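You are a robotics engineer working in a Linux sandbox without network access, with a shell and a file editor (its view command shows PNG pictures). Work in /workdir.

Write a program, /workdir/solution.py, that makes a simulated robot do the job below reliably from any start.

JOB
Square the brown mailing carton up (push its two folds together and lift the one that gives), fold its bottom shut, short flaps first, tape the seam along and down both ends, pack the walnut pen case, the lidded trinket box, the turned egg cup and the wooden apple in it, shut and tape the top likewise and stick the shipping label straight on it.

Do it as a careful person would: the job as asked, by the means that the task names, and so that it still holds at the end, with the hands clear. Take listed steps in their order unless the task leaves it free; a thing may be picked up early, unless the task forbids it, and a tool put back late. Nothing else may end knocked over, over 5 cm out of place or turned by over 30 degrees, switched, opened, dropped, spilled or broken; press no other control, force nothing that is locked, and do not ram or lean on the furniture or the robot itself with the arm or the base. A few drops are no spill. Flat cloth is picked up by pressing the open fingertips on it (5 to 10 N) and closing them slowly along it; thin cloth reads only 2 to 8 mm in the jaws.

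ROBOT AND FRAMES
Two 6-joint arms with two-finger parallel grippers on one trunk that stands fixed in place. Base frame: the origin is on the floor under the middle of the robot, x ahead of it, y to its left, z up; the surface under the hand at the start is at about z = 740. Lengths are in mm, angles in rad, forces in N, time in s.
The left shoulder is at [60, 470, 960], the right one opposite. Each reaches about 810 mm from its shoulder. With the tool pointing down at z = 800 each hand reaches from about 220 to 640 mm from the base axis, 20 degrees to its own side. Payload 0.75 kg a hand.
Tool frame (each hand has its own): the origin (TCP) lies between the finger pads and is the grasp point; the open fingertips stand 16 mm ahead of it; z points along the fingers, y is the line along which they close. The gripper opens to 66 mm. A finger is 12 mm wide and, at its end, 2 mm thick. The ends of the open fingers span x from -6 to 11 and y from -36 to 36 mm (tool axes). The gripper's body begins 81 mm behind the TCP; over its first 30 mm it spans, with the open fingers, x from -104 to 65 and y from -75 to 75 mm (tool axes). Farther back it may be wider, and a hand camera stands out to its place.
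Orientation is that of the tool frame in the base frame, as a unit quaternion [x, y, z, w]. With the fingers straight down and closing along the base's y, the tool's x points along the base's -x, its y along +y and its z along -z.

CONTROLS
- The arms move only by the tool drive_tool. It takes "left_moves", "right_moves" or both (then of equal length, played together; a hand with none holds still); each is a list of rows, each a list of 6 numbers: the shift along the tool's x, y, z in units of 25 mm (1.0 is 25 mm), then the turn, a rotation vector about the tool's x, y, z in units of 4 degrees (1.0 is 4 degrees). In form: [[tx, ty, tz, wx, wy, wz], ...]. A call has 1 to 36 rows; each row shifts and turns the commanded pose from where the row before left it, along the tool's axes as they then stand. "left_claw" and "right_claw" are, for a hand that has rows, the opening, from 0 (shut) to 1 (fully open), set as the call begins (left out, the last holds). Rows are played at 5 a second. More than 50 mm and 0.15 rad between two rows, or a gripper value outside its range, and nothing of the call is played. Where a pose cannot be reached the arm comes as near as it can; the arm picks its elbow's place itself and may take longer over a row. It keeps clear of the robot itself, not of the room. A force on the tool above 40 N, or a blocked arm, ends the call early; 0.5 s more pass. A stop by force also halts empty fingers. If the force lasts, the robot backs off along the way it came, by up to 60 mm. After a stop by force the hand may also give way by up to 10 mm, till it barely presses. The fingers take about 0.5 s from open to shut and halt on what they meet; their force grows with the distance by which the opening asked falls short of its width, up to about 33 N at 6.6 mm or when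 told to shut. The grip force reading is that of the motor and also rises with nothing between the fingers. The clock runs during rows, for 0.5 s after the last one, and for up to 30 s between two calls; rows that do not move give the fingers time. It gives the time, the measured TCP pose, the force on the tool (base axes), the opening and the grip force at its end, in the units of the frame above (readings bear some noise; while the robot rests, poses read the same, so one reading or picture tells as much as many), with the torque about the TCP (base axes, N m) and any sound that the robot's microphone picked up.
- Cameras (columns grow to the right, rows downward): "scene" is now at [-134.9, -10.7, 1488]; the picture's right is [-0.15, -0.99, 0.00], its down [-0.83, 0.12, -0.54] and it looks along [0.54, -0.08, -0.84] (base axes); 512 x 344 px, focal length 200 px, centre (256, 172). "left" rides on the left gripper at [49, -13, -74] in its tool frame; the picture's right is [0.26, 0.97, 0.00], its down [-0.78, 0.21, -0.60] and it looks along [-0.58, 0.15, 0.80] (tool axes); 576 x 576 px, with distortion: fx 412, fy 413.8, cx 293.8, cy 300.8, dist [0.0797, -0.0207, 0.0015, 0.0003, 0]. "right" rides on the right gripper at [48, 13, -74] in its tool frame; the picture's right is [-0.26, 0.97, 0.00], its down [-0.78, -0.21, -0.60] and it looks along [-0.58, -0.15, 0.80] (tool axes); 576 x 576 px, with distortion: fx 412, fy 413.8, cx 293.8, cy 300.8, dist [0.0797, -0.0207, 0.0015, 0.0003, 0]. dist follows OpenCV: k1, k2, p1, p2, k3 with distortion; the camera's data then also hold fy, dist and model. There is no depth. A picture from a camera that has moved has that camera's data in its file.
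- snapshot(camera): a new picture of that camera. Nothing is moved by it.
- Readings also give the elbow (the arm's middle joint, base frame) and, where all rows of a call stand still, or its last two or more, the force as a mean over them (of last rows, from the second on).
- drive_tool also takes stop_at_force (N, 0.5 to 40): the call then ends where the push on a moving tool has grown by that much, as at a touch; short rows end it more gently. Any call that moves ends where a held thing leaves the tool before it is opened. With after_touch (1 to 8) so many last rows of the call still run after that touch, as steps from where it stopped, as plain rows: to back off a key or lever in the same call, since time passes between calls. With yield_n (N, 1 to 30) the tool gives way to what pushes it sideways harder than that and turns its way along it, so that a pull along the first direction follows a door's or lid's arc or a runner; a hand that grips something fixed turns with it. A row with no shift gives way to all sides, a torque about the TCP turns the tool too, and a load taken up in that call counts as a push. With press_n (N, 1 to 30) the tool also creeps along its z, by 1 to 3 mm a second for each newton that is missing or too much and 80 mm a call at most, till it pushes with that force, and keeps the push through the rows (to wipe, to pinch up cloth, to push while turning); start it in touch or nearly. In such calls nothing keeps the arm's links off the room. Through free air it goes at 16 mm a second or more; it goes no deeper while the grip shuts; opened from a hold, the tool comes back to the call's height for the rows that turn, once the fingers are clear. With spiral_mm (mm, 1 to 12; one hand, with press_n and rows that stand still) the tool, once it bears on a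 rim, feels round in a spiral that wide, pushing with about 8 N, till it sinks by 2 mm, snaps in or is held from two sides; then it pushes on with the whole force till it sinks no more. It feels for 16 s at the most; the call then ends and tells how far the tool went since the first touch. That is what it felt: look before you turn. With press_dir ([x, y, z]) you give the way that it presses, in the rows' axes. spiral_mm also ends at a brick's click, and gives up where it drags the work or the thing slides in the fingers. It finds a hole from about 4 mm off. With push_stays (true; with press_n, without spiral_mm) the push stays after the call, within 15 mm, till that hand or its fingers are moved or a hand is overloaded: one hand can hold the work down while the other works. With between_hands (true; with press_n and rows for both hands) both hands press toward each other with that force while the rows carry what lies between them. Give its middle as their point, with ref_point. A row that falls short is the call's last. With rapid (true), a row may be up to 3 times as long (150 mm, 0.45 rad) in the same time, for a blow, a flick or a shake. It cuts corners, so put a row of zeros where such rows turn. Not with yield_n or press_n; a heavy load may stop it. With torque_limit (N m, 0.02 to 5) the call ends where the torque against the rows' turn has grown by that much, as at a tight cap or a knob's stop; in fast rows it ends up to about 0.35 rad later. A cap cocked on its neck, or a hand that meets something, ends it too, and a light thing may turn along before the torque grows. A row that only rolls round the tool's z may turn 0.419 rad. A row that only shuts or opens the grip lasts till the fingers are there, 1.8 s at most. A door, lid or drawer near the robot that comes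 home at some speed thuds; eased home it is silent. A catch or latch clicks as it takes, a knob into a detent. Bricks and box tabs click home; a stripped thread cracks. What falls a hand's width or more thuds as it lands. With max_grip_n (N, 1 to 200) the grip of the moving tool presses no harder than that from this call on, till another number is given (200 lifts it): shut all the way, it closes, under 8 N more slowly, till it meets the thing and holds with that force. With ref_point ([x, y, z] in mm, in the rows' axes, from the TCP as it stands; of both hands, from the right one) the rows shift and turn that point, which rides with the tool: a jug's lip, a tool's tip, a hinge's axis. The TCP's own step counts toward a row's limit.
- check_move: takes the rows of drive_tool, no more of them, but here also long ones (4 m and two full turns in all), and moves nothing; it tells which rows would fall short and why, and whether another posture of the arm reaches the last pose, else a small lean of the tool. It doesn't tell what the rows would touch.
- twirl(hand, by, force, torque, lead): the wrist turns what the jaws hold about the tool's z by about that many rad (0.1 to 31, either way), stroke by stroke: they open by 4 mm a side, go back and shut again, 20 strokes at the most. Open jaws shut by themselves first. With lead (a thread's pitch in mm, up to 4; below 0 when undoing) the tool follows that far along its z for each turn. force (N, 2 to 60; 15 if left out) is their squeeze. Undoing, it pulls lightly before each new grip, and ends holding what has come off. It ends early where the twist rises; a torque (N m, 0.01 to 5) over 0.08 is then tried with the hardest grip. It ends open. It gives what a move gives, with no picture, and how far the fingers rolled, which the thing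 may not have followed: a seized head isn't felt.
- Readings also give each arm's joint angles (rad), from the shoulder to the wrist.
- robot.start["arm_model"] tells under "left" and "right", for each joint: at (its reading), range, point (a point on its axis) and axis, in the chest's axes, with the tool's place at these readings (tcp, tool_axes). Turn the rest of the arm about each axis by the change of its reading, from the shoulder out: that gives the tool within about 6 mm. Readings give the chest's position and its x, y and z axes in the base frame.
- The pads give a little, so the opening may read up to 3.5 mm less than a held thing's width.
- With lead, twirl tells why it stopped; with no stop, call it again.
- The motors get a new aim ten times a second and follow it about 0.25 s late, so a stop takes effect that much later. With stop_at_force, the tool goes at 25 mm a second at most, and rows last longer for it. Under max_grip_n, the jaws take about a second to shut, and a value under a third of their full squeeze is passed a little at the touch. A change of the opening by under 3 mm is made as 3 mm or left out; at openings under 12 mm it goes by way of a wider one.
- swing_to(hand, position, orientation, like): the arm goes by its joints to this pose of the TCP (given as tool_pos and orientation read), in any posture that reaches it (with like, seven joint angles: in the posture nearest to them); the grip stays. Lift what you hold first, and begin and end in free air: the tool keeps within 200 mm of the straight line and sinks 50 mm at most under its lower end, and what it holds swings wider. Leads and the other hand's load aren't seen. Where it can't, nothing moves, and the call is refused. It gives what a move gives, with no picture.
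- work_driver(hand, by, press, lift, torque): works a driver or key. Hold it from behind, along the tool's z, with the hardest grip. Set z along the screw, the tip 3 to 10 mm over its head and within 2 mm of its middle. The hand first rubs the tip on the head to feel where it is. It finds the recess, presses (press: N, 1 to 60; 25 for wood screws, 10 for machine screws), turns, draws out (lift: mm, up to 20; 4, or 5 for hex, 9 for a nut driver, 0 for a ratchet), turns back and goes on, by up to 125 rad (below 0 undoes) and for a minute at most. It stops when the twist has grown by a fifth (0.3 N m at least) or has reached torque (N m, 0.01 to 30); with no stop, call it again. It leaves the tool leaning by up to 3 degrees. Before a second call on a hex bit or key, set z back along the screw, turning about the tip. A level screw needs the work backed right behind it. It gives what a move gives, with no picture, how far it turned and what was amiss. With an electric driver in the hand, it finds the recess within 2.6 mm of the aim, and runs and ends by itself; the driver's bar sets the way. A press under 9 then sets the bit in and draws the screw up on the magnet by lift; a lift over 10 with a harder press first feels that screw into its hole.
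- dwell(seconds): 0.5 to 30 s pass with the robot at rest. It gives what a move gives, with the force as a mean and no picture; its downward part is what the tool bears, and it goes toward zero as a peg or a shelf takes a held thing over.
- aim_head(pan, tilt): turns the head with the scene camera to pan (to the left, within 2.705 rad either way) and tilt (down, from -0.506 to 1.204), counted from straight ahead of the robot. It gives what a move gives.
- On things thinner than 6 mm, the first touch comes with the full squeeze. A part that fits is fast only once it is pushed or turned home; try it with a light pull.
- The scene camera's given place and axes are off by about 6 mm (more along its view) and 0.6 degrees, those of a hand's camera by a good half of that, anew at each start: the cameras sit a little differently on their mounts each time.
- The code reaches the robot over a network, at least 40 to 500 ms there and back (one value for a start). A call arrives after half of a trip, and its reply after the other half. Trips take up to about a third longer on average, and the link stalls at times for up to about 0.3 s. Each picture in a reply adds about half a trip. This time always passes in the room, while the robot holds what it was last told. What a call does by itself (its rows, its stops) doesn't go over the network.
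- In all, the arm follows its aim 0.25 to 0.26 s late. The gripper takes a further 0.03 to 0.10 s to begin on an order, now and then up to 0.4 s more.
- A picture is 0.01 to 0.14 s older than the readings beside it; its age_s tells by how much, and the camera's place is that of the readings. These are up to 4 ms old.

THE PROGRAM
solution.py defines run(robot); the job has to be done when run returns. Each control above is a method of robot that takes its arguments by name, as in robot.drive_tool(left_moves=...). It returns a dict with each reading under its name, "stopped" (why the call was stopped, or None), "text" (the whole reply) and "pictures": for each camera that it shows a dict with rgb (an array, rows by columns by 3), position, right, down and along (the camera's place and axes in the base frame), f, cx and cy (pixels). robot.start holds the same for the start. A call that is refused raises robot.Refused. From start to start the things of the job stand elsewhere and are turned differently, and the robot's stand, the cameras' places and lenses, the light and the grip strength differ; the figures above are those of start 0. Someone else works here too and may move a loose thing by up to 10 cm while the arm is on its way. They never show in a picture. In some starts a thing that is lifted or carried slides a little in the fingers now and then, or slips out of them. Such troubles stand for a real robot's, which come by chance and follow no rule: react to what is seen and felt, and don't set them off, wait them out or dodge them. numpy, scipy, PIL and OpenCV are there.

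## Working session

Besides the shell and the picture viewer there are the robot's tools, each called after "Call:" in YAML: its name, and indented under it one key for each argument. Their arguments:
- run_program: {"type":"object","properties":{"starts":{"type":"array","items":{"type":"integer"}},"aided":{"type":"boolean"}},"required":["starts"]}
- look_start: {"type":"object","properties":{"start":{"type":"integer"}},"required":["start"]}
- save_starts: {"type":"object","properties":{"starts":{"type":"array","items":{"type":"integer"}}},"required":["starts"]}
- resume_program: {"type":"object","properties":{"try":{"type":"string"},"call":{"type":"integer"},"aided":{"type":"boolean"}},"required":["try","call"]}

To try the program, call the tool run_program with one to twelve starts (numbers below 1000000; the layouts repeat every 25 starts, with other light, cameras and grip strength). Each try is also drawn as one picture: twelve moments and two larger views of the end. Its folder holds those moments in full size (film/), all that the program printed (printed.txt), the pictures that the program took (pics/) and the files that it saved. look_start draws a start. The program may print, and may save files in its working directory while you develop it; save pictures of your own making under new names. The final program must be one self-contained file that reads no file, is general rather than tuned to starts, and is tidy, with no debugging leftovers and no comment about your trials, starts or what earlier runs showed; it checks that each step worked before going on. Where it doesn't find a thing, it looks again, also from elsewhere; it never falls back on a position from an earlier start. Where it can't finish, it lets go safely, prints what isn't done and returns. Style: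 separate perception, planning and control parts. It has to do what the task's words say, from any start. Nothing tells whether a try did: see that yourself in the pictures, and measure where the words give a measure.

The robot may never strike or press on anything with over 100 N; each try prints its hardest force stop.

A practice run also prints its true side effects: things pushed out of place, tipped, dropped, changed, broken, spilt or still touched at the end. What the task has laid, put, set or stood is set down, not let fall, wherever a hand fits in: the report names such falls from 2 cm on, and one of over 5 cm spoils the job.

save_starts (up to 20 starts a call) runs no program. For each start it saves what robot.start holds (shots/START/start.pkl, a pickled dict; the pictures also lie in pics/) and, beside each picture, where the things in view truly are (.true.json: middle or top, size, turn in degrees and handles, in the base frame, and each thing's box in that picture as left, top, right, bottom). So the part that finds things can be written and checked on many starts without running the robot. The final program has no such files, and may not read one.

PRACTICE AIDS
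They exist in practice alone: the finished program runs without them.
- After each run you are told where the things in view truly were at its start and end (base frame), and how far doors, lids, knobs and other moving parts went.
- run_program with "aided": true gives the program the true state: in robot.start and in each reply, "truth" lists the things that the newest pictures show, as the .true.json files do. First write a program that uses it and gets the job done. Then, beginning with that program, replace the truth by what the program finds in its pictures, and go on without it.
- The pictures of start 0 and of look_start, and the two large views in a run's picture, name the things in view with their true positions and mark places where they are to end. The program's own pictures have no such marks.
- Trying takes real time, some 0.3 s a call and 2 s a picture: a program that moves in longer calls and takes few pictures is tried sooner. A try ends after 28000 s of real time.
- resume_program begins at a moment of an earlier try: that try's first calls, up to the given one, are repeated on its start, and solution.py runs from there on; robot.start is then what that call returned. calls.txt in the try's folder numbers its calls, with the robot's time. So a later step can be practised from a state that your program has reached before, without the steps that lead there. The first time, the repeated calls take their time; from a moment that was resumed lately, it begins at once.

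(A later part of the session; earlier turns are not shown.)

```bash
cd /workdir; cat src/10* src/20* src/25*
```

```text
"""Sets up a flat mailing carton, packs it, tapes it and labels it with two light arms.

Parts, in this order: geometry, arm model, perception, planning, control, the job.
Lengths are in mm and angles in rad unless a name says degrees.
"""
import itertools

import cv2
import numpy as np
from scipy.spatial.distance import cdist
from scipy.spatial.transform import Rotation

# ======================================================================================
# Geometry
# ======================================================================================

X, Y, Z = np.eye(3)
TABLE = 740.0
DEG = np.pi / 180


class Failed(Exception):
    """A step could not be done, or its check did not pass."""


def unit(v):
    v = np.asarray(v, float)
    return v / np.linalg.norm(v)


def rx(a):
    c, s = np.cos(a), np.sin(a)
    return np.array([[1, 0, 0], [0, c, -s], [0, s, c]])


def ry(a):
    c, s = np.cos(a), np.sin(a)
    return np.array([[c, 0, s], [0, 1, 0], [-s, 0, c]])


def rz(a):
    c, s = np.cos(a), np.sin(a)
    return np.array([[c, -s, 0], [s, c, 0], [0, 0, 1]])


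def turn(vector):
    return cv2.Rodrigues(np.asarray(vector, float))[0]


def turn_vector(matrix):
    return Rotation.from_matrix(matrix).as_rotvec()


def wrap(angle, period=2 * np.pi):
    return (angle + period / 2) % period - period / 2


def axes(z, x):
    """The rotation whose z axis is z and whose x axis is as near to x as can be."""
    z = unit(z)
    x = unit(x - z * np.dot(x, z))
    return np.column_stack([x, np.cross(z, x), z])


class Pose:
    """A place p and a rotation R. pose @ other chains poses, pose(points) maps points."""

    def __init__(self, p=(0, 0, 0), R=np.eye(3)):
        self.p = np.array(p, float)
        self.R = np.array(R, float)

    def __matmul__(self, other):
        return Pose(self.p + self.R @ other.p, self.R @ other.R)

    def __call__(self, points):
        return np.asarray(points, float) @ self.R.T + self.p

    def inverse(self):
        return Pose(-self.R.T @ self.p, self.R.T)

    def shifted(self, shift):
        return Pose(self.p + shift, self.R)

    def backed(self, distance):
        """The pose drawn back along its own z axis."""
        return self.shifted(-distance * self.R[:, 2])

    def turned(self, vector, about):
        R = turn(vector)
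        return Pose(about + R @ (self.p - about), R @ self.R)

    def toward(self, other, share):
        return Pose(self.p + (other.p - self.p) * share,
                    self.R @ turn(turn_vector(self.R.T @ other.R) * share))

    def apart(self, other):
        """Distance and angle to another pose."""
        cosine = (np.sum(self.R * other.R) - 1) / 2
        return np.linalg.norm(other.p - self.p), np.arccos(np.clip(cosine, -1, 1))

    @property
    def yaw(self):
        return np.arctan2(self.R[1, 0], self.R[0, 0])


def on_table(x, y, yaw=0.0):
    return Pose([x, y, TABLE], rz(yaw))


CORNER_SIGNS = np.array(list(itertools.product((-1.0, 1.0), repeat=3)))
BOX_EDGES = [(i, j) for i in range(8) for j in range(i + 1, 8) if i ^ j in (1, 2, 4)]


def box_corners(pose, size):
    return pose(CORNER_SIGNS * np.asarray(size) / 2)


# ======================================================================================
# Arm model
# ======================================================================================

HANDS = ("left", "right")
JOINT_RANGE = np.array([[-3.054, 3.054], [-1.815, 1.221], [0.035, 3.106],
                        [-3.054, 3.054], [-1.832, 2.199], [-3.054, 3.054]])
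JOINT_STIFFNESS = np.array([70.0, 450.0, 400.0, 60.0, 120.0, 14.0])    # N m / rad
UPPER_ARM = np.array([60.0, 0.0, 300.0])
FOREARM = 300.0
WRIST_TO_TCP = 199.7
FINGERTIP = 16.0
FULL_GAP = 66.0
FINGER = np.array([[x, y, z] for z, xs, ys in ((18, (-3, 11), (-2, 4)), (-20, (-15, 22), (0, 17)),
                                               (-50, (-28, 32), (2, 32))) for x in xs for y in ys], float)
TOOL_AXES = ry(np.pi / 2)
CAMERA_MOUNT = {"left": Pose([48.6, -13, -74.2], turn(np.array([-31.17, -23.98, 72.42]) * DEG)),
                "right": Pose([48.6, 13, -74.2], turn(np.array([-25.65, -33.32, 100.8]) * DEG))}


def other_wrist(q):
    """The joint angles that give the same tool pose with the wrist bent the other way."""
    return np.array([*q[:3], wrap(q[3] + np.pi), -q[4], wrap(q[5] + np.pi)])


class Arm:
    """Kinematics of one arm, with the errors of its joint readings and camera mount."""

    def __init__(self, name):
        self.name = name
        self.side = 1.0 if name == "right" else -1.0
        self.shoulder = np.array([60.0, -470.0 * self.side, 960.0])
        self.errors = np.zeros(12)    # six joint offsets, then the camera's shift and turn

    @property
    def offsets(self):
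        return self.errors[:6]

    @property
    def mount(self):
        nominal = CAMERA_MOUNT[self.name]
        return Pose(nominal.p + self.errors[6:9], turn(self.errors[9:]) @ nominal.R)

    def chain(self, q):
        """The tool's pose, and a point on and the direction of each joint's axis."""
        s = self.side
        waist = rz(s * q[0])
        elbow = self.shoulder + waist @ ry(q[1]) @ UPPER_ARM
        fore = waist @ ry(q[1] + q[2] - np.pi / 2)
        wrist = elbow + FOREARM * fore[:, 0]
        hand = fore @ rx(s * q[3]) @ ry(q[4])
        tool = Pose(wrist + WRIST_TO_TCP * hand[:, 0], hand @ rx(s * q[5]) @ TOOL_AXES)
        points = np.array([self.shoulder, self.shoulder, elbow, wrist, wrist, wrist])
        directions = np.array([s * Z, waist[:, 1], waist[:, 1], s * fore[:, 0], hand[:, 1],
                               s * hand[:, 0]])
        return tool, points, directions

    def tool(self, q):
        return self.chain(q)[0]

    def joints(self, pose, near=None):
        """Joint angles for a tool pose (None if too far), nearest to the given ones."""
        s = self.side
        wrist = pose.p - WRIST_TO_TCP * pose.R[:, 2] - self.shoulder
        out, upper = np.hypot(wrist[0], wrist[1]), np.linalg.norm(UPPER_ARM)
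        cosine = (wrist @ wrist - upper ** 2 - FOREARM ** 2) / (2 * upper * FOREARM)
        if abs(cosine) > 1:
            return None
        bend, crook = np.arccos(cosine), np.arctan2(UPPER_ARM[0], UPPER_ARM[2])
        waist = np.arctan2(wrist[1], wrist[0])
        lift = (np.arctan2(out, wrist[2]) - crook
                - np.arctan2(FOREARM * np.sin(bend), upper + FOREARM * cosine))
        M = (rz(waist) @ ry(lift + bend + crook - np.pi / 2)).T @ pose.R @ TOOL_AXES.T
        q = np.array([s * waist, lift, bend + crook, s * np.arctan2(M[1, 0], -M[2, 0]),
                      np.arccos(np.clip(M[0, 0], -1, 1)), s * np.arctan2(M[0, 1], M[0, 2])])
        return q if near is None else min(q, other_wrist(q), key=lambda q: np.abs(q - near)[3:].sum())

    def may_reach(self, point):
        return np.linalg.norm(point - self.shoulder) < 800

    def spare(self, q):
        """How far the joints are from their limits and from the stretched arm."""
        if q is None:
            return -1.0
        motor = q - self.offsets
        return min(np.min(motor - JOINT_RANGE[:, 0]), np.min(JOINT_RANGE[:, 1] - motor),
                   (motor[2] - 0.35) / 2)

    def torques(self, q, force, point):
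        """Joint torques (N m) that go with a force at a point."""
        _, points, directions = self.chain(q)
        return np.sum(np.cross(point - points, force) * directions, axis=1) / 1000

    def stiffness(self, q, point):
        """The matrix that gives the force (N) that shifts a point on the tool (mm)."""
        _, points, directions = self.chain(q)
        J = np.cross(directions, point - points)
        return np.linalg.inv(J.T @ (J / JOINT_STIFFNESS[:, None]) / 1000)

    def friction_lag(self, q, sense):
        """By how much the joints rest off their command after moving in the given sense."""
        tool, points, _ = self.chain(q)
        outward = rz(self.side * q[0])[:, 0]
        reach = (np.array([points[2], points[3], tool.p]) - self.shoulder) @ outward / 1000
        load = reach @ [8.3, 8.9, 3.6]
        middle = np.array([0, 0.07 * load, 0.0, 0, 0.1, 0])
        half = np.array([0.15, 0.25 + 0.08 * abs(load), 0.48, 0.25, 0.2, 0.15])
        return (middle - half * sense) * DEG


# ======================================================================================
# Models of the things
# ======================================================================================

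LONG, SHORT, HEIGHT, FLAP, CARD = 210.0, 140.0, 101.0, 71.0, 3.4
SQUARE = np.pi / 2


class Block:
    """A box-shaped solid: its middle's pose, its size and the radius of its upright edges."""

    def __init__(self, pose, size, rounding=0.0):
        self.pose, self.size, self.rounding = pose, np.array(size, float), rounding

    @property
    def corners(self):
        return box_corners(self.pose, self.size)

    @property
    def skin(self):
        """Points all round its sides."""
        half = self.size / 2
        angles = np.linspace(0, 2 * np.pi, 13)[:-1]
        core = np.array([[x, y] for x in np.linspace(-1, 1, 7) for y in np.linspace(-1, 1, 7)
                         if max(abs(x), abs(y)) == 1]) * (half[:2] - self.rounding)
        ring = self.rounding * np.column_stack([np.cos(angles), np.sin(angles)])
        rim = np.unique(np.round((core[:, None] + ring).reshape(-1, 2)), axis=0)
        return self.pose([[x, y, z] for x, y in rim for z in (-half[2], 0, half[2])])

    def placed(self, pose):
        return Block(pose @ self.pose, self.size, self.rounding)


def block(low, high, rounding=0.0):
    low, high = np.array(low, float), np.array(high, float)
    return Block(Pose((low + high) / 2), high - low, rounding)


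class Carton:
    """The carton. Its frame lies in the tube's middle, x along the long walls and z toward the
    end that is worked on. Walls 0 to 3 face -y, +x, +y and -x. lean is the short walls' angle
    to x; flaps holds the inward angles of the four flaps at the +z end, then at the other."""

    def __init__(self, pose, lean=SQUARE, flaps=None):
        self.pose, self.lean = pose, lean
        self.flaps = np.zeros((2, 4)) if flaps is None else np.array(flaps, float)

    def placed(self, pose):
        return Carton(pose, self.lean, self.flaps)

    def wall(self, k):
        """The middle of a wall's inner face: x along the wall, y into the carton."""
        middle = (X * LONG / 2 if k % 2 else -rz(self.lean)[:, 0] * SHORT / 2) * (1 if k < 2 else -1)
        return self.pose @ Pose(middle, rz((self.lean if k % 2 else 0) + np.pi * (k // 2)))

    def hinge(self, k, end=0):
        """The middle of a flap's crease: x along it, y into the carton, z out of the tube."""
        return (self.wall(k) @ Pose(R=ry(np.pi * end))
                @ Pose([0, -CARD / 2, HEIGHT / 2 - 3.6 * (k % 2)]))

    def flap(self, k, end=0, angle=None):
        """As hinge, but with z along the flap."""
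        return self.hinge(k, end) @ Pose(R=rx(-(self.flaps[end, k] if angle is None else angle)))

    def blocks(self, without=()):
        """The walls and flaps, without the given flaps of the end that is worked on."""
        parts = []
        for k, width in enumerate((LONG, SHORT) * 2):
            tall = HEIGHT / 2 - 3.6 * (k % 2)
            wall = block([-width / 2 - 1, -CARD, -tall], [width / 2 + 1, 0, tall])
            sheet = block([2.5 - width / 2, -CARD / 2, 0], [width / 2 - 2.5, CARD / 2, FLAP + 0.3])
            parts.append(wall.placed(self.wall(k)))
            parts += [sheet.placed(self.flap(k, end)) for end in (0, 1) if end or k not in without]
        return parts

    def boxes(self, without=()):
        return np.array([part.corners for part in self.blocks(without)])

    def resting(self):
        """The carton moved up or down onto the table."""
        low = self.boxes(without=range(4))[..., 2].min()
        return self.placed(self.pose.shifted(Z * (TABLE - low)))

    def folded(self, degrees):
        """The carton with the flaps of the end that is worked on at these angles."""
        return Carton(self.pose, self.lean, [np.ones(4) * degrees * DEG, self.flaps[1]])

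    @property
    def place(self):
        """Where a lying carton lies, as lying_carton takes it."""
        return on_table(*self.wall(0).p[:2], self.pose.yaw)

    def over(self):
        """The same carton, with the other end as the one that is worked on."""
        return Carton(self.pose @ Pose(R=rx(np.pi)), np.pi - self.lean, self.flaps[::-1, [2, 1, 0, 3]])


def lying_carton(place, lean):
    """The carton on its front wall, with the bottom as the end that is worked on. place lies
    under that wall's middle, with x from the left fold to the right one and y to the top."""
    middle = [np.cos(lean) * SHORT / 2, 0, np.sin(lean) * SHORT / 2 + CARD]
    return Carton(place @ Pose(middle, rx(np.pi / 2)), lean)


FLAT_LEAN = 2 * DEG
FLAT_BOXES = lying_carton(Pose(), FLAT_LEAN).boxes()
FLAT_MIDDLE = np.array([SHORT / 2, 0, 5])
LID, FLOOR, END = HEIGHT / 2 + CARD / 2, 1.5 * CARD - HEIGHT / 2, LONG / 2 + CARD    # of the shut carton


def lathe(profile, x=0.0, y=0.0):
    """Points on a round solid, from (radius, height) pairs."""
    angles = np.arange(36) * np.pi / 18
    return np.array([[x + r * np.cos(a), y + r * np.sin(a), z] for r, z in profile for a in angles])


class Thing:
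    """A loose thing, in a frame that lies on the table under its middle: the blocks that it
    fills, and what it looks like as {colour: convex solids}. symmetry is the least turn that
    leaves it the same (0 if round). It is gripped along its y, where it is width wide, at
    height hold and depth behind the fingertips."""

    def __init__(self, blocks, looks, symmetry=0.0, width=0.0, hold=0.0, depth=0.0):
        self.blocks, self.looks, self.symmetry = blocks, looks, symmetry
        self.width, self.hold, self.depth = width, hold, depth
        self.skin = np.concatenate([part.skin for part in blocks])

    def blocks_at(self, pose):
        return [part.placed(pose) for part in self.blocks]


def round_item(width, height, colour, profiles, hold, depth):
    return Thing([block([-width / 2, -width / 2, 0], [width / 2, width / 2, height], width / 2)],
                 {colour: [lathe(profile) for profile in profiles]}, 0.0, width, hold, depth)


def blocks_of(things, without=()):
    """The blocks of things ({name: pose})."""
    return [part for name, pose in things.items() if name not in without for part in THINGS[name].blocks_at(pose)]


PEN_CASE = block([-72, -20, 0], [72, 20, 26])
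LABEL, FEEDER_TOP = block([-50, -30, -0.2], [50, 30, 0]), 75.0
HANDLE = block([-153, -27, 15], [-24, -6, 43])
ROLLER, ROLLER_RADIUS = np.array([141.5, -50.7, 29.0]), 12.0
THINGS = {
    "tape gun": Thing([block([-154, -28, 13], [-20, -5, 45]), block([-19, -46, 0], [91, 64, 56], 54),
                       block([60, -63, 0], [154, -20, 56])],
                      {"red": [HANDLE.corners, lathe([(37, 53)], 36, 9.5)],
                       "tape": [lathe([(54, 5), (54, 53)], 36, 9.5)]}, 2 * np.pi, 21),
    "label": Thing([block([-27, -61, 0], [94, 61, FEEDER_TOP]), LABEL.placed(Pose(Z * FEEDER_TOP))],
                   {"white": [LABEL.corners + Z * FEEDER_TOP]}, 2 * np.pi),
    "trinket box": round_item(52, 43, "purple", [[(25, 0), (26, 27), (23, 34), (4, 43)]], 22, 9),
    "apple": round_item(54, 41, "orange", [[(13, 0), (23, 7), (27, 19), (24, 31), (15, 38)]], 19, 8),
    "pen case": Thing([PEN_CASE], {"walnut": [PEN_CASE.corners]}, np.pi, 40, 19, 8),
    "egg cup": round_item(44, 42, "pale", [[(19, 0), (19, 4), (8, 14)], [(8, 12), (18, 24), (22, 42)]], 39, 13)}
ITEMS = ("pen case", "trinket box", "egg cup", "apple")
GUN = THINGS["tape gun"]

TABLE_TOP = block([-400, -1500, 600], [1500, 1500, TABLE])
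PLATFORM = block([-400, -800, 770], [186, 800, 826])      # what the robot's shoulders stand on


def backdrop(things):
    """The room behind the farthest of the things, where the board with the instructions stands."""
    front = max([560.0] + [part.corners[:, 0].max() for part in blocks_of(things)]) + 45
    return block([front, -900, TABLE], [1100, 900, 1050])
```

```bash
cd /workdir; cat src/30* src/34*
```

```text
# ======================================================================================
# Perception: cameras and outlines
# ======================================================================================


class View:
    """A picture with the pose of its camera (x right, y down, z along the view). gains balance
    the camera's colours; hidden marks the pixels that aren't to be trusted."""

    def __init__(self, picture, hand=None, motor=None, gains=1.0):
        self.rgb = np.asarray(picture["rgb"])
        self.hand, self.motor = hand, motor
        u, _, v = np.linalg.svd(np.column_stack([picture[k] for k in ("right", "down", "along")]))
        self.pose = Pose(picture["position"], u @ v)
        self.focal = np.array([picture["f"], picture.get("fy", picture["f"])], float)
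        self.centre = np.array([picture["cx"], picture["cy"]]) - 0.5
        self.dist = np.array(picture.get("dist", np.zeros(5)), float)
        self.size = np.array(self.rgb.shape[1::-1])
        self.hidden = np.zeros(self.rgb.shape[:2], np.uint8)
        self.balance(gains)

    def balance(self, gains):
        self.smooth = cv2.GaussianBlur((self.rgb * gains).astype(np.float32), (0, 0), 0.7)
        red, green, blue = cv2.split(self.smooth)
        total = red + green + blue + 20
        self.warmth, self.greenness = (red - blue) / total, (green - (red + blue) / 2) / total
        self.brightness = total / 395

    def likeness(self, colour):
        """An image that is positive where the picture has that colour."""
        warm, green, bright = self.warmth, self.greenness, self.brightness
        return {"card": lambda: (warm - 0.075) / 0.1,
                "table": lambda: -(warm + 0.02) / 0.04,
                "red": lambda: np.minimum((-green - 0.07) / 0.08, (warm - 0.14) / 0.1),
                "tape": lambda: np.minimum((warm - 0.2) / 0.08, (green + 0.3) / 0.1),
                "purple": lambda: np.minimum((-green - 0.04) / 0.04, (0.2 - warm) / 0.06),
                "orange": lambda: np.minimum((warm - 0.15) / 0.1, (green + 0.08) / 0.04),
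                "walnut": lambda: np.minimum((warm - 0.03) / 0.08, (green + 0.05) / 0.03),
                "pale": lambda: np.minimum.reduce([(warm - 0.035) / 0.05, (0.2 - warm) / 0.05,
                                                   (green + 0.02) / 0.03, (bright - 0.6) / 0.2]),
                "white": lambda: np.minimum((bright - 1.15) / 0.5, (0.1 - warm) / 0.05)}[colour]()

    def hide(self, balls):
        """Marks what balls (x, y, z, radius) cover as hidden."""
        local = (balls[:, :3] - self.pose.p) @ self.pose.R
        distance = np.linalg.norm(local, axis=1)
        ahead = local[:, 2] > 0.35 * distance
        radii = self.focal[0] * balls[ahead, 3] * distance[ahead] / local[ahead, 2] ** 2 + 2
        for pixel, radius in zip(self.project(balls[ahead, :3]), radii):
            cv2.circle(self.hidden, tuple(np.round(pixel).astype(int).tolist()), int(radius), 1, -1)

    def hide_fingers(self, tool, gap):
        """Marks the fingers of the hand that carries the camera as hidden."""
        for side in (-1, 1):
            pixels = self.project(tool((FINGER + Y * gap / 2) * [1, side, 1]))
            self.hidden |= filled(self.hidden.shape, [pixels])

    def project(self, points, pose=None):
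        pose = pose or self.pose
        local = (np.asarray(points, float) - pose.p) @ pose.R
        xy = np.clip(local[..., :2] / np.maximum(local[..., 2:], 1.0), -3, 3)
        x, y = xy[..., 0], xy[..., 1]
        k1, k2, p1, p2, _ = self.dist
        r = np.minimum(x * x + y * y, 2.0)
        gain = 1 + k1 * r + k2 * r * r
        bent = np.stack([x * gain + 2 * p1 * x * y + p2 * (r + 2 * x * x),
                         y * gain + p1 * (r + 2 * y * y) + 2 * p2 * x * y], axis=-1)
        return bent * self.focal + self.centre

    def rays(self, pixels):
        pixels = np.asarray(pixels, float)
        flat = ((pixels - self.centre) / self.focal).reshape(-1, 1, 2)
        xy = cv2.undistortPoints(flat, np.eye(3), self.dist).reshape(pixels.shape)
        return np.concatenate([xy, np.ones_like(xy[..., :1])], axis=-1) @ self.pose.R.T

    def at_height(self, pixels, z):
        rays = self.rays(pixels)
        return self.pose.p + rays * ((z - self.pose.p[2]) / rays[..., 2:])

    def holds(self, pixels, margin=0):
        return np.all((pixels >= margin) & (pixels <= self.size - 1 - margin), axis=-1)

    def sample(self, image, pixels):
        pixels = np.asarray(pixels, np.float32)
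        grid = pixels.reshape(-1, 1, 2) if pixels.ndim == 2 else pixels
        values = cv2.remap(image, grid, None, cv2.INTER_LINEAR, borderMode=cv2.BORDER_REPLICATE)
        return values[:, 0] if pixels.ndim == 2 else values

    def covered(self, solids):
        """The mask of the pixels that convex solids (arrays of points) cover."""
        ahead = [points[self.ahead(points)] for points in solids]
        return filled(self.hidden.shape, [self.project(points) for points in ahead if len(points)])

    def ahead(self, points):
        """The indices of a solid's points that lie before the camera; of a box, all or none."""
        indices = np.flatnonzero((points - self.pose.p) @ self.pose.R[:, 2] > 20)
        return indices[:len(indices) * (len(indices) >= 8)]

    def from_above(self, image, z, low, high, cell):
        """The image as it lies on the plane at height z, rows along x, and where it is seen."""
        x, y = np.meshgrid(np.arange(low[0], high[0], cell), np.arange(low[1], high[1], cell),
                           indexing="ij")
        points = np.stack([x, y, np.full_like(x, z)], axis=-1)
        pixels = self.project(points)
        seen = self.holds(pixels) & ((points - self.pose.p) @ self.pose.R[:, 2] > 20)
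        return self.sample(image, pixels), seen & (self.sample(self.hidden, pixels) == 0)


def filled(shape, point_sets):
    """A mask with the convex hull of each set of pixels filled."""
    mask = np.zeros(shape, np.uint8)
    for pixels in point_sets:
        cv2.fillConvexPoly(mask, cv2.convexHull(np.round(pixels * 8).astype(np.int32)), 1, shift=3)
    return mask


class Outline:
    """Points on the common outline of convex solids in one view, and where the picture has
    them. Points that are hidden, or that lie in the mask avoid, are left out."""

    def __init__(self, view, solids, avoid=0):
        self.view, corners, rows, middles = view, np.concatenate(solids), [], []
        step, first = 2.5 if view.hand is None else 7.0, 0
        for points in solids:
            ahead = view.ahead(points)
            if len(ahead):
                local = (points[ahead] - view.pose.p) @ view.pose.R
                flat = (local[:, :2] / local[:, 2:] * view.focal).astype(np.float32)
                hull = cv2.convexHull(flat, returnPoints=False).ravel()
                lengths = np.linalg.norm(flat[hull] - flat[np.roll(hull, 1)], axis=1)
                counts = np.minimum(np.diff(np.round(np.r_[0, np.cumsum(lengths)] / step)), 60).astype(int)
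                for i, j, count in zip(ahead[hull], ahead[np.roll(hull, 1)], counts):
                    rows += [(first + i, first + j, (n + 0.5) / count) for n in range(count)]
                    middles += [points.mean(axis=0)] * count
            first += len(points)
        self.rows = np.array(rows).reshape(-1, 3)
        self.pixels = self.normals = np.zeros((0, 2))
        if rows:
            points = self.points(solids)
            self.pixels = view.project(points)
            ahead = points + 0.01 * np.subtract(*corners[self.rows[:, :2].astype(int).T])
            normals = (view.project(ahead) - self.pixels)[:, ::-1] * [1, -1]
            normals *= np.sign(np.sum((self.pixels - view.project(middles)) * normals, axis=1))[:, None]
            self.normals = normals / (np.linalg.norm(normals, axis=1)[:, None] + 1e-9)
            taken = view.covered([thickened(points) for points in solids]) | view.hidden | avoid
            free = view.holds(self.pixels, 4)
            for distance in (1.7, 0.6 * step + 1, step + 1):
                free &= view.sample(taken, np.round(self.pixels + distance * self.normals)) == 0
            self.keep(free)
        self.expected = len(self.rows)

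    def keep(self, chosen):
        self.rows, self.pixels = self.rows[chosen], self.pixels[chosen]
        self.normals = self.normals[chosen]

    def points(self, solids):
        corners, share = np.concatenate(solids), self.rows[:, 2:]
        first, second = self.rows[:, :2].astype(int).T
        return corners[first] * (1 - share) + corners[second] * share

    def snap(self, image, reach, inside=0.0, outside=0.0):
        """Moves each point to the image's step within reach; drops those that have none."""
        if len(self.rows):
            self.pixels, found = find_steps(self.view, image, self.pixels, self.normals, reach,
                                            inside, outside)
            self.keep(found)
        return self

    def misses(self, solids, camera=None):
        gap = self.view.project(self.points(solids), camera) - self.pixels
        return np.sum(gap * self.normals, axis=1)


def thickened(points):
    """A box's corners with more points along its edges, which the lens bends."""
    if len(points) != 8:
        return points
    first, second = points[np.array(BOX_EDGES).T]
    return np.concatenate([first + (second - first) * share for share in np.linspace(0, 1, 4)])


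def find_steps(view, image, pixels, normals, reach, inside, outside):
    """Along each normal, the steepest fall from above inside to below outside."""
    pace = 0.25 if view.hand is None else 0.5
    steps = np.arange(-reach - 8 * pace, reach + 8.01 * pace, pace)
    values = view.sample(image, pixels[:, None] + steps[None, :, None] * normals[:, None])
    fall = values[:, 6:-10] - values[:, 10:-6]
    score = np.where((values[:, :-16] > inside) & (values[:, 16:] < outside), fall, 0)
    best, each = score.argmax(axis=1), np.arange(len(pixels))
    found = (score[each, best] > 0.15) & (best > 0) & (best < fall.shape[1] - 1)
    best = np.clip(best, 1, fall.shape[1] - 2)
    before, at, after = (fall[each, best + k] for k in (-1, 0, 1))
    fine = np.clip(0.5 * (before - after) / np.minimum(before - 2 * at + after, -1e-6), -1, 1)
    return pixels + normals * (steps[8:-8][best] + pace * fine)[:, None], found


def robust_fit(misses, start, spread, scale, centre=None, rounds=4):
    """Gauss-Newton fit that discounts misses beyond scale, with a prior of the given spread."""
    x, spread = np.array(start, float), np.asarray(spread, float)
    centre = x.copy() if centre is None else centre
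    for _ in range(rounds):
        r = misses(x)
        J = np.column_stack([(misses(x + 1e-3 * step) - r) * 1e3 for step in np.diag(spread)])
        weight = 1 / (1 + (r / scale) ** 2)
        information = J.T @ (J * weight[:, None]) + np.eye(len(x)) * 4
        x -= spread * np.linalg.solve(information, J.T @ (r * weight) + 4 * (x - centre) / spread)
    return x, 2 * spread * np.sqrt(np.diag(np.linalg.inv(information)))


# ======================================================================================
# Perception: finding things
# ======================================================================================

WORK_AREA = np.array([[120.0, -850.0], [760.0, 520.0]])


def placed_looks(looks, pose):
    return {colour: [pose(points) for points in solids] for colour, solids in looks.items()}


def mean_under(image, mask):
    """The image's mean under the mask, for each place of that."""
    return cv2.matchTemplate(image, np.float32(mask / max(mask.sum(), 1)), cv2.TM_CCORR)


def search(view, looks, guess, yaws, area, avoid, least_seen=0.6):
    """Yields, best first, the poses at which looks match the picture, and how well (up to 1). They
    differ from guess by a shift within area and a turn about the vertical by one of yaws. What
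    is hidden doesn't count against a pose, as long as the share least_seen is in view."""
    points = guess(np.concatenate(sum(looks.values(), [])))
    z, extent = points[:, 2].mean(), np.linalg.norm(points - guess.p, axis=1).max()
    cell = np.clip(extent / 30, 2.0, 5.0)
    half = int((1.5 * extent + 20) / cell)
    low, high = np.array(area[0]) - half * cell, np.array(area[1]) + half * cell
    blocked, seen = view.from_above(avoid, z, low, high, cell)
    seen = np.float32(seen & (blocked == 0))
    layers = {colour: seen * view.from_above(np.clip(2 * view.likeness(colour), -1, 1), z, low, high, cell)[0]
              for colour in looks}
    rim, matches = np.ones((2 * int(9 / cell) + 1,) * 2, np.uint8), []
    for yaw in yaws:
        match = 0
        for colour, solids in placed_looks(looks, Pose(guess.p, rz(yaw) @ guess.R)).items():
            rays = [points - view.pose.p for points in solids]
            shadows = [view.pose.p + ray * (z - view.pose.p[2]) / np.minimum(ray[:, 2:], -1) for ray in rays]
            inside = filled((2 * half + 1,) * 2, [(s - guess.p)[:, 1::-1] / cell + half for s in shadows])
            around = cv2.dilate(inside, rim, iterations=2) - cv2.dilate(inside, np.ones((3, 3)))
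            within, without = (mean_under(layers[colour], mask)
                               / np.maximum(mean_under(seen, mask), least_seen) ** 0.7 for mask in (inside, around))
            match += np.minimum((within - without) / 2, np.minimum(within, -without) + 0.25) / len(looks)
        matches.append(match)
    best, turns = np.max(matches, axis=0), np.argmax(matches, axis=0)
    while best.max() > -1:
        peak = np.unravel_index(best.argmax(), best.shape)
        yield Pose([*(area[0] + cell * np.array(peak)), guess.p[2]], rz(yaws[turns[peak]]) @ guess.R), best[peak]
        cv2.circle(best, (int(peak[1]), int(peak[0])), int(extent / cell), -1.0, -1)


def fit_outlines(views, model, start, spread, slack, others=()):
    """Fits the numbers x, of which model(x) gives looks, to the views. slack (mm) is how far
    the first guess may be off; others are solids whose neighbourhood is left out. Returns x,
    its uncertainty, and the share of the expected outline that was found in place."""
    start, avoid = np.r_[start, 0.0], [view.covered(others) for view in views]
    images, x = [{colour: view.likeness(colour) for colour in model(start[:-1])} for view in views], start
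    for reach in (slack, slack / 2, slack / 4, 0):
        looks, outlines = model(x[:-1]), []
        middle = np.concatenate(sum(looks.values(), [])).mean(axis=0)
        for view, image, mask in zip(views, images, avoid):
            pixels = reach * view.focal[0] / np.linalg.norm(middle - view.pose.p) + (4 if view.hand else 2)
            noise = max(pixels / 4, 1.5 if view.hand else 0.5)
            outlines += [(Outline(view, solids, mask).snap(image[colour], pixels), colour, noise)
                         for colour, solids in looks.items()]

        def misses(x):    # the last number is how much the head's blur shrinks an outline
            looks = model(x[:-1])
            return np.concatenate([(o.misses(looks[colour]) - x[-1] * (o.view.hand is None)) / noise
                                   for o, colour, noise in outlines])

        x, error = robust_fit(misses, x, [*spread, 1.0], 1.0, start, rounds=3)
    expected = sum(outline.expected for outline, _, _ in outlines)
    return x[:-1], error[:-1], np.sum(np.abs(misses(x)) < 2) / max(expected, 8)


def near(pose, distance):
    return pose.p[:2] + [[-distance], [distance]]


def find_on_table(view, looks, symmetry, guess=None, others=(), facing=0.0):
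    """The pose of something that stands on the table, or None. It is sought near guess, if
    that is given, else all over the table, turned by at most a right angle from facing."""

    def fitted(pose):
        x, error, found = fit_outlines([view], lambda x: placed_looks(looks, on_table(*x)), [*pose.p[:2], pose.yaw],
                                       [15, 15, 0.15 if symmetry else 1e-6], 8, others)
        return (on_table(*x), found) if found > 0.3 and max(error[:2]) < 5 else (pose, 0.0)

    step, avoid, finds = 6 * DEG * bool(symmetry), view.covered(others), [(0.0, None)]
    if guess is None:
        guess, area, steps, least_seen = on_table(450, -150, facing), WORK_AREA, np.arange(-15, 15), 0.8
    else:
        unmoved, found = fitted(guess)
        if found > 0.6:
            return unmoved
        area, steps, least_seen = near(guess, 130), np.arange(-8, 9), 0.4
    for rough, match in itertools.islice(search(view, looks, guess, np.unique(steps * step), area, avoid, least_seen), 6):
        if match > 0.2:
            pose, match = next(search(view, looks, rough, np.unique(np.arange(-2, 3) * step / 2), near(rough, 20),
                                      avoid, least_seen), (rough, 0))
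            pose, found = fitted(pose)
            finds.append((match + found / 2, pose))
    merit, pose = max(finds, key=lambda find: find[0])
    return pose if merit > (1.05 if area is WORK_AREA else 0.8) else None


def fit_held(views, looks, tool, held, others=()):
    """The pose on the tool of a thing that may have slid or turned between the fingers, or None."""

    def changed(x):
        return Pose([x[0], 0, x[1]], ry(x[2])) @ held

    fits = [fit_outlines(views, lambda x: placed_looks(looks, tool @ changed(x)), [0, slid, turned * DEG],
                         [12, 12, 0.25], 6, others) for slid, turned in ((0, 0), (8, -6), (16, -12), (8, -20), (8, 8))]
    x, error, found = max(fits, key=lambda fit: fit[2])
    if 'TRY' in globals(): print([(f[0] / [1, 1, DEG], f[1] / [1, 1, DEG], round(f[2], 2)) for f in fits])
    return changed(x) if found > 0.4 and max(error[:2]) < 3 else None


def fit_carton(views, carton, others=(), loose=(), slack=16.0):
    """The carton as the views show it, near the given one, or None. Of its flaps, the loose
    ones may stand at other angles, and so may its walls as long as neither end is shut."""

    def changed(x):
        flaps = carton.flaps.copy()
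        flaps[0, list(loose)] = x[4:]
        return Carton(Pose([*x[:2], carton.pose.p[2]], rz(x[2]) @ carton.pose.R), x[3], flaps).resting()

    start = np.r_[carton.pose.p[:2], 0, carton.lean, carton.flaps[0, list(loose)]]
    shears = carton.lean > 2 * FLAT_LEAN and carton.flaps[:, 0].max() < 80 * DEG
    spread = [slack, slack, 0.15, 0.008 * slack if shears else 1e-6] + [0.3] * len(loose)
    x, error, found = fit_outlines(views, lambda x: {"card": list(changed(x).boxes())}, start, spread,
                                   slack, others)
    return changed(x) if found > 0.55 and max(error[:2]) < 4 else None


def find_carton(view, carton, others=()):
    """The carton, shaped and resting like the given one but up to a hand's length from it."""
    looks = {"card": list(carton.placed(Pose()).boxes())}
    pose, match = next(search(view, looks, carton.pose, np.arange(-8, 9) * 5 * DEG, near(carton.pose, 150),
                              view.covered(others)), (None, 0))
    return carton.placed(pose) if match > 0.4 else None


def find_table(view):
    """The corners (x, y) of the blue table top."""
    low, cell = np.array([100.0, -1000.0]), 8.0
    layer, seen = view.from_above(view.likeness("table"), TABLE, low, [900, 700], cell)
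    blue = cv2.morphologyEx(((layer > 0) & seen).astype(np.uint8), cv2.MORPH_OPEN, np.ones((3, 3)))
    count, labels, stats, _ = cv2.connectedComponentsWithStats(blue)
    large = [k for k in range(1, count) if stats[k, cv2.CC_STAT_AREA] > 0.15 * stats[1:, cv2.CC_STAT_AREA].max()]
    if not large:
        raise Failed("the table isn't to be seen")
    return cv2.boxPoints(cv2.minAreaRect((low + cell * np.argwhere(np.isin(labels, large))).astype(np.float32)))


def taped_share(view, carton, points):
    """The share of those points on the carton's seam that the view shows to be more orange than
    the card on both sides, or None if it shows too few of them."""
    pixels = view.project(carton.pose(np.array(points)[:, None] + np.outer([-9, 9, -46, 46], Y)))
    seen = np.all(view.holds(pixels) & (view.sample(view.hidden, pixels) == 0), axis=1)
    warmth = view.sample(view.warmth, pixels)[seen]
    if seen.mean() < 0.5:
        return None
    return np.mean(warmth[:, :2].min(axis=1) > warmth[:, 2:].mean(axis=1) + 0.03)
```

```bash
cd /workdir; cat src/50* src/60*
```

```text
# ======================================================================================
# Control
# ======================================================================================


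class Hand:
    """What one arm has been told, and what it has read."""

    def __init__(self, name):
        self.name, self.arm = name, Arm(name)
        self.motor = self.read = self.force = self.gap = None
        self.sent = None             # the commanded pose, as the robot counts it
        self.goal = None             # the joint angles wanted, as motor readings
        self.sense = np.zeros(6)     # the way each joint moved last
        self.trim = np.zeros(6)      # correction learnt at the present goal
        self.push = np.zeros(3)      # force that the tool is to exert
        self.point = np.zeros(3)     # where on the tool it does so
        self.load = None             # weight (N) of what it carries, and its place on the tool
        self.held = None             # the name of the thing that it holds, and its pose on the tool

    @property
    def q(self):
        return self.goal + self.arm.offsets

    @property
    def aim(self):
        return self.arm.tool(self.q)

    @property
    def pose(self):
        return self.arm.tool(self.motor + self.arm.offsets)

    @property
    def carried(self):
        return THINGS[self.held[0]].blocks_at(self.held[1]) if self.held else []

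    def balls(self, carried=()):
        return arm_balls(self.arm, self.motor + self.arm.offsets, hand_balls(self.gap, carried))

    def restart(self):
        """Takes the measured pose for the commanded one, as the robot does after a stop."""
        self.sent, self.goal = self.read, self.motor.copy()
        self.sense, self.trim, self.push = np.zeros(6), np.zeros(6), np.zeros(3)

    @property
    def lag(self):
        return self.aim(self.point) - self.pose(self.point)

    def lean_in(self, sideways, upright, press=None):
        """Adds the push that makes up for the tool's lag, up to the given forces. Along press,
        if that is given, the push is just that."""
        free = np.eye(3) if press is None else np.eye(3) - np.outer(unit(press), unit(press))
        values, ways = np.linalg.eigh(self.arm.stiffness(self.q, self.aim(self.point)))
        stiffness = ways * np.minimum(values, 0.8) @ ways.T
        push = free @ (self.push + 0.8 * stiffness @ free @ self.lag)
        push[:2] *= min(1, sideways / (np.linalg.norm(push[:2]) + 1e-9))
        push[2] = np.clip(push[2], -upright, upright)
        self.push = push if press is None else push + press

    def row(self, q, push=None):
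        """The row that leads to true joint angles q, ahead of friction, push and load."""
        goal = q - self.arm.offsets
        step = goal - self.goal
        self.sense = np.clip(self.sense + step / (0.15 * DEG), -1, 1)
        self.trim *= np.exp(-np.abs(step) / (6 * DEG))
        self.goal, tool = goal, self.arm.tool(q)
        if push is not None:
            self.push = np.array(push, float)
        torques = self.arm.torques(q, self.push, tool(self.point))
        if self.load is not None:
            torques += self.arm.torques(q, Z * self.load[0], tool(self.load[1]))
        target = self.arm.tool(goal + self.trim - self.arm.friction_lag(q, self.sense)
                               + torques / JOINT_STIFFNESS)
        distance, angle = self.sent.apart(target)
        target = self.sent.toward(target, min(1, 49 / max(distance, 1e-6), 0.147 / max(angle, 1e-6)))
        change, self.sent = self.sent.inverse() @ target, target
        return [*map(float, change.p / 25), *map(float, turn_vector(change.R) / (4 * DEG))]


class Body:
    """Moves the arms along true poses. Raises Failed where the robot stops them."""

    def __init__(self, robot):
        self.robot = robot
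        self.hands = {name: Hand(name) for name in HANDS}
        self.left, self.right = self.hands["left"], self.hands["right"]
        self.take(robot.start)
        for hand in self.hands.values():
            hand.restart()

    def take(self, reply):
        self.reply = reply
        for name, hand in self.hands.items():
            hand.read = Pose(reply[f"{name}_tool_pos"],
                             Rotation.from_quat(reply[f"{name}_orientation"]).as_matrix())
            rough = np.delete(np.array(reply[f"{name}_joint angles"], float), 2)
            fine = hand.arm.joints(hand.read, rough)
            agree = fine is not None and np.max(np.abs(fine - rough)) < 0.008
            hand.motor = fine if agree else rough
            hand.force = np.array(reply[f"{name}_force"], float)
            hand.gap = reply[f"{name}_finger_gap"]

    def follow(self, paths, claws=None, pushes=None, **options):
        """Plays joint paths ({hand: one set of angles a row}) together. pushes gives, for a
        hand, the force to exert at each row."""
        count = max(len(path) for path in paths.values())
        for first in range(0, count, 36):
            call = dict(options)
            for hand, path in paths.items():
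                force = (pushes or {}).get(hand, [None])
                call[f"{hand.name}_moves"] = [
                    hand.row(path[min(k, len(path) - 1)], force[min(k, len(force) - 1)])
                    for k in range(first, min(first + 36, count))]
                if claws and hand in claws:
                    call[f"{hand.name}_claw"] = float(np.clip(claws[hand] / FULL_GAP, 0, 1))
            self.take(self.robot.drive_tool(**call))
            if self.reply["stopped"]:
                for hand in paths:
                    hand.restart()
                raise Failed(f"the move was stopped ({self.reply['stopped']})")

    def travel(self, hand, corners, speed=170.0, gap=None):
        """Goes through sets of joint angles. Rows can't lead through a straight wrist, so that
        stretch is made by the joints."""
        legs = [[corners[0]]]
        for a, b in zip(corners, corners[1:]):
            if a[4] * b[4] < 0:
                before, after = np.clip((a[4] + np.sign(a[4]) * np.array([-0.2, 0.2])) / (a[4] - b[4]), 0, 1)
                legs[-1].append(a + (b - a) * before)
                legs.append([a + (b - a) * after])
            legs[-1].append(b)
        for leg in legs:
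            if leg is not legs[0]:
                self.swing(hand, leg[0])
            self.follow({hand: joint_path(hand.arm, leg, speed)}, None if gap is None else {hand: gap})

    def swing(self, hand, q):
        goal = q - hand.arm.offsets
        target = hand.arm.tool(goal)
        self.take(self.robot.swing_to(
            hand=hand.name, position=target.p.tolist(), like=np.insert(goal, 2, 0.0).tolist(),
            orientation=Rotation.from_matrix(target.R).as_quat().tolist()))
        sense = np.sign(goal - hand.goal)
        hand.restart()
        if self.reply["stopped"] or np.max(np.abs(hand.motor - goal)) > 0.2:
            raise Failed(f"the {hand.name} arm did not swing through")
        hand.sent, hand.goal, hand.sense = target, goal, sense

    def move(self, goals, speed=120.0, pushes=None, rows=1, **options):
        """Moves hands straight to poses ({hand: pose, or a list of poses}), together."""
        ways = {hand: [hand.aim] + (way if isinstance(way, list) else [way])
                for hand, way in goals.items()}
        paths = straight_paths({hand: (hand.arm, hand.q, way) for hand, way in ways.items()}, speed, rows)
        ramps = {hand: np.linspace(hand.push, force, len(paths[hand]) + 1)[1:]
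                 for hand, force in (pushes or {}).items()}
        self.follow(paths, pushes=ramps, **options)

    def press(self, pushes, rows=3):
        """Changes the forces that hands exert ({hand: force}) where they stand."""
        self.move({hand: hand.aim for hand in pushes}, pushes=pushes, rows=rows)

    def trace(self, goals, step=9.0, most=(12, 12), extra=1, gaps=None, press=None):
        """As move, but step by step, pushing as hard as it takes to stay on the way, within
        most (sideways and upright, N), and with the force press if that is given. extra more
        steps are spent at the end. gaps gives a hand's openings along the way."""
        ways = {hand: (hand.arm, hand.q, [hand.aim] + (way if isinstance(way, list) else [way]))
                for hand, way in goals.items()}
        paths = straight_paths(ways, step / (2 * ROW_TIME), spin=0.06)
        count = len(next(iter(paths.values())))
        for k in range(0, count + 2 * extra, 2):
            for hand in goals:
                hand.lean_in(*most, press)
            claws = {hand: np.interp((k + 2) / count, np.linspace(0, 1, len(each)), each)
                     for hand, each in (gaps or {}).items()}
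            self.follow({hand: path[k:k + 2] or path[-1:] for hand, path in paths.items()}, claws)

    def settle(self, *hands, within=1.2):
        """Corrects the command until the free-moving hands read where they should be."""
        for _ in range(4):
            off = [hand for hand in hands if np.any(np.array(hand.pose.apart(hand.aim))
                                                    > [within, 0.6 * within * DEG])]
            if not off:
                return
            for hand in off:
                miss = hand.goal - hand.motor
                clear = np.abs(miss) > 0.08 * DEG
                hand.sense = np.where(clear, np.sign(miss), hand.sense)
                hand.trim = np.clip(hand.trim + 0.8 * miss * clear, -3 * DEG, 3 * DEG)
            self.follow({hand: [hand.q] for hand in off})

    def claw(self, gap, *hands):
        self.follow({hand: [hand.q] * 4 for hand in hands}, dict.fromkeys(hands, gap))

    def wait(self, seconds):
        self.take(self.robot.dwell(seconds=seconds))

    def aim_head(self, pan, tilt):
        self.take(self.robot.aim_head(pan=pan, tilt=tilt))


class Eyes:
    """Takes pictures, corrected for what is known of each camera, with the robot masked out."""

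    def __init__(self, body):
        self.body, self.gains, self.head_error = body, {}, Pose()

    def view(self, hand=None):
        """A view from a hand's camera, or from the head's."""
        name = hand.name if hand else "scene"
        picture = self.body.robot.snapshot(camera=name)["pictures"][name]
        view = View(picture, hand and hand.name, hand and hand.motor.copy(), self.gains.get(name, 1.0))
        if hand:
            motor = hand.arm.joints(view.pose @ CAMERA_MOUNT[name].inverse(), hand.motor)
            if motor is not None and np.max(np.abs(motor - hand.motor)) < 0.03:
                view.motor = motor
            view.pose = camera_pose(hand.arm, view.motor)
            view.hide_fingers(view.pose @ hand.arm.mount.inverse(), hand.gap)
        else:
            view.pose = view.pose @ self.head_error
        for other in self.body.hands.values():
            if other is not hand:
                view.hide(other.balls())
        return view


# ======================================================================================
# The job: keeping track of the scene and getting about in it
# ======================================================================================


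class Cell:
    """The robot, and what it knows of the table and the things on it."""

    def __init__(self, robot):
        self.body = Body(robot)
        self.eyes = Eyes(self.body)
        self.left, self.right = self.body.left, self.body.right
        self.fixtures, self.table, self.gun_home = [PLATFORM], None, None
        self.things, self.packed, self.carton = {}, {}, None     # packed: poses in the carton's frame

    def planner(self, without=()):
        return Planner(self.left.arm, self.right.arm, self.fixtures + blocks_of(self.things, without))

    def carton_blocks(self, carton=None):
        """The carton's blocks, and those of what is in it."""
        carton = carton or self.carton
        if carton is None:
            return []
        return carton.blocks() + [part.placed(carton.pose) for part in blocks_of(self.packed)]

    # ---- getting about

    def other(self, hand):
        return self.left if hand is self.right else self.right

    def go(self, hand, q, gap=None):
        """Takes a hand to joint angles q, clear of everything, and opens it to gap."""
        room = Room([TABLE_TOP] + self.fixtures + blocks_of(self.things) + self.carton_blocks(),
                    self.other(hand).balls(self.other(hand).carried))
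        balls = hand_balls(hand.gap if gap is None else gap, hand.carried)
        upright = hand.held[1].R[:, 2] if hand.held and hand.held[0] in ITEMS else None
        self.body.travel(hand, plan_route(hand.arm, balls, hand.q, q, room, upright), gap=gap)

    def begin(self, way):
        """Takes a hand to the start of its way, and returns that hand."""
        hand = self.body.hands[way.arm.name]
        self.go(hand, way.start, None if hand.held else way.gap)
        return hand

    def alone(self, way):
        """As begin, with the other hand out of the way."""
        self.park(self.other(self.body.hands[way.arm.name]))
        return self.begin(way)

    def free_hands(self):
        return [hand for hand in (self.left, self.right) if not hand.held and not hand.push.any()]

    def parked(self):
        return [hand for hand in (self.left, self.right) if np.abs(hand.q - PARKED[hand.name]).max() < 0.2]

    def park(self, *hands):
        """Takes the given hands, or both, out of the way, unless they hold or press something."""
        for hand in hands or (self.left, self.right):
            if hand in self.free_hands() and hand not in self.parked():
                self.go(hand, PARKED[hand.name])

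    # ---- seeing

    def calibrate(self):
        """Finds the flat carton and measures the cameras and the arms against it."""
        body, eyes, arms = self.body, self.eyes, {name: hand.arm for name, hand in self.body.hands.items()}
        body.follow({hand: joint_path(hand.arm, [hand.q, PARKED[name]]) for name, hand in body.hands.items()},
                    dict.fromkeys(body.hands.values(), FULL_GAP))
        for pan, tilt in ((-0.25, 0.9), (-0.6, 0.9), (0.2, 0.9)):
            body.aim_head(pan, tilt)
            flat = find_on_table(eyes.view(), {"card": list(FLAT_BOXES)}, np.pi, facing=-SQUARE)
            if flat:
                break
        else:
            raise Failed("the flat carton isn't to be seen")
        outlines, fingertips = [], []
        for name, hand in body.hands.items():
            views = []
            for q in in_turn(hand.q, calibration_postures(hand.arm, flat(FLAT_MIDDLE))):
                body.travel(hand, [hand.q, q])
                views.append(eyes.view(hand))
            body.travel(hand, [hand.q, PARKED[name]])
            eyes.gains[name] = colour_gains(views, flat)
            for view in views:
                view.balance(eyes.gains[name])
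            outlines += filter(None, [lock_on(view, flat(FLAT_BOXES)) for view in views])
            fingertips.append(Fingertips(views))
        if min(sum(outline.view.hand == name for outline in outlines) for name in HANDS) < 4:
            raise Failed("the hands' cameras don't show the flat carton well")
        flat, misses = calibrate(arms, outlines, fingertips, flat)
        if max(misses[:len(outlines)]) > 2.5:
            raise Failed("the pictures of the flat carton don't agree")
        body.aim_head(-0.25, 0.9)
        eyes.head_error = Pose()
        head = eyes.view()
        eyes.gains["scene"] = colour_gains([head], flat)
        head.balance(eyes.gains["scene"])
        eyes.head_error = head_error(head, flat)
        self.carton, self.table = lying_carton(flat, FLAT_LEAN), find_table(head)

    def solids(self, without=()):
        """What may hide a thing or be taken for it: the carton and the other things."""
        carton = [] if self.carton is None or "carton" in without else list(self.carton.boxes())
        return carton + [points for name, pose in self.things.items() if name not in without
                         for solids in placed_looks(THINGS[name].looks, pose).values() for points in solids]

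    def sight(self, name, view, anywhere=False):
        """Notes where the view shows a thing, near its known place or anywhere. False if nowhere."""
        thing = THINGS[name]
        pose = find_on_table(view, thing.looks, thing.symmetry, None if anywhere else self.things[name],
                             self.solids([name]))
        if pose:
            self.things[name] = pose
        return bool(pose)

    def seek(self, names):
        """Finds things with the head's camera, and failing that with those of the hands."""
        head = self.eyes.view()
        missing = [name for name in list(names) if not (name in self.things and self.sight(name, head))]
        if missing:
            self.park()
            head = self.eyes.view()
            missing = [name for name in missing if not self.sight(name, head, True)]
        for x, y in ((420, 130), (600, 0), (600, -250), (400, -550), (330, -200)):
            if missing:
                hand = self.alone(self.planner().viewing([hand.arm for hand in self.free_hands()], on_table(x, y).p, 380,
                                                         [Z - 0.4 * X, Z - X], self.carton_blocks()))
                view = self.eyes.view(hand)
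                missing = [name for name in missing if not self.sight(name, view, True)]
        if missing:
            raise Failed(f"the {missing[0]} isn't to be seen")

    def approach(self, name, plan):
        """Takes a hand to the start of the first of the ways that plan() gives for a thing, and
        plans anew by what its camera shows there. Returns the hand and the ways, or None."""
        sure = False
        for _ in range(5):
            ways = plan()
            if not ways:
                return None
            hand, before = self.alone(ways[0]), self.things[name]
            if sure:
                return hand, ways
            self.body.settle(hand, within=2.5)
            sure = self.sight(name, self.eyes.view(hand)) and self.things[name].apart(before)[0] < 18
            if not sure:
                self.park(hand)
                self.seek([name])
        raise Failed(f"the {name} isn't where it seems to be")

    def track(self, *hands, flaps=(), slack=16.0):
        """Notes where the head, the parked hands and the given ones see the carton, and the angles
        of the given flaps. It is looked for within slack of where it should be, then farther off."""
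        views = [self.eyes.view(hand) for hand in (None, *hands, *self.parked())]
        others = self.solids(["carton"])
        carton = fit_carton(views, self.carton, others, flaps, slack)
        if carton is None:
            guess = find_carton(views[0], self.carton, others)
            carton = guess and fit_carton(views, guess, others, flaps, slack)
        if carton is None:
            raise Failed("the carton isn't as it should be")
        self.carton = carton
        return carton
```

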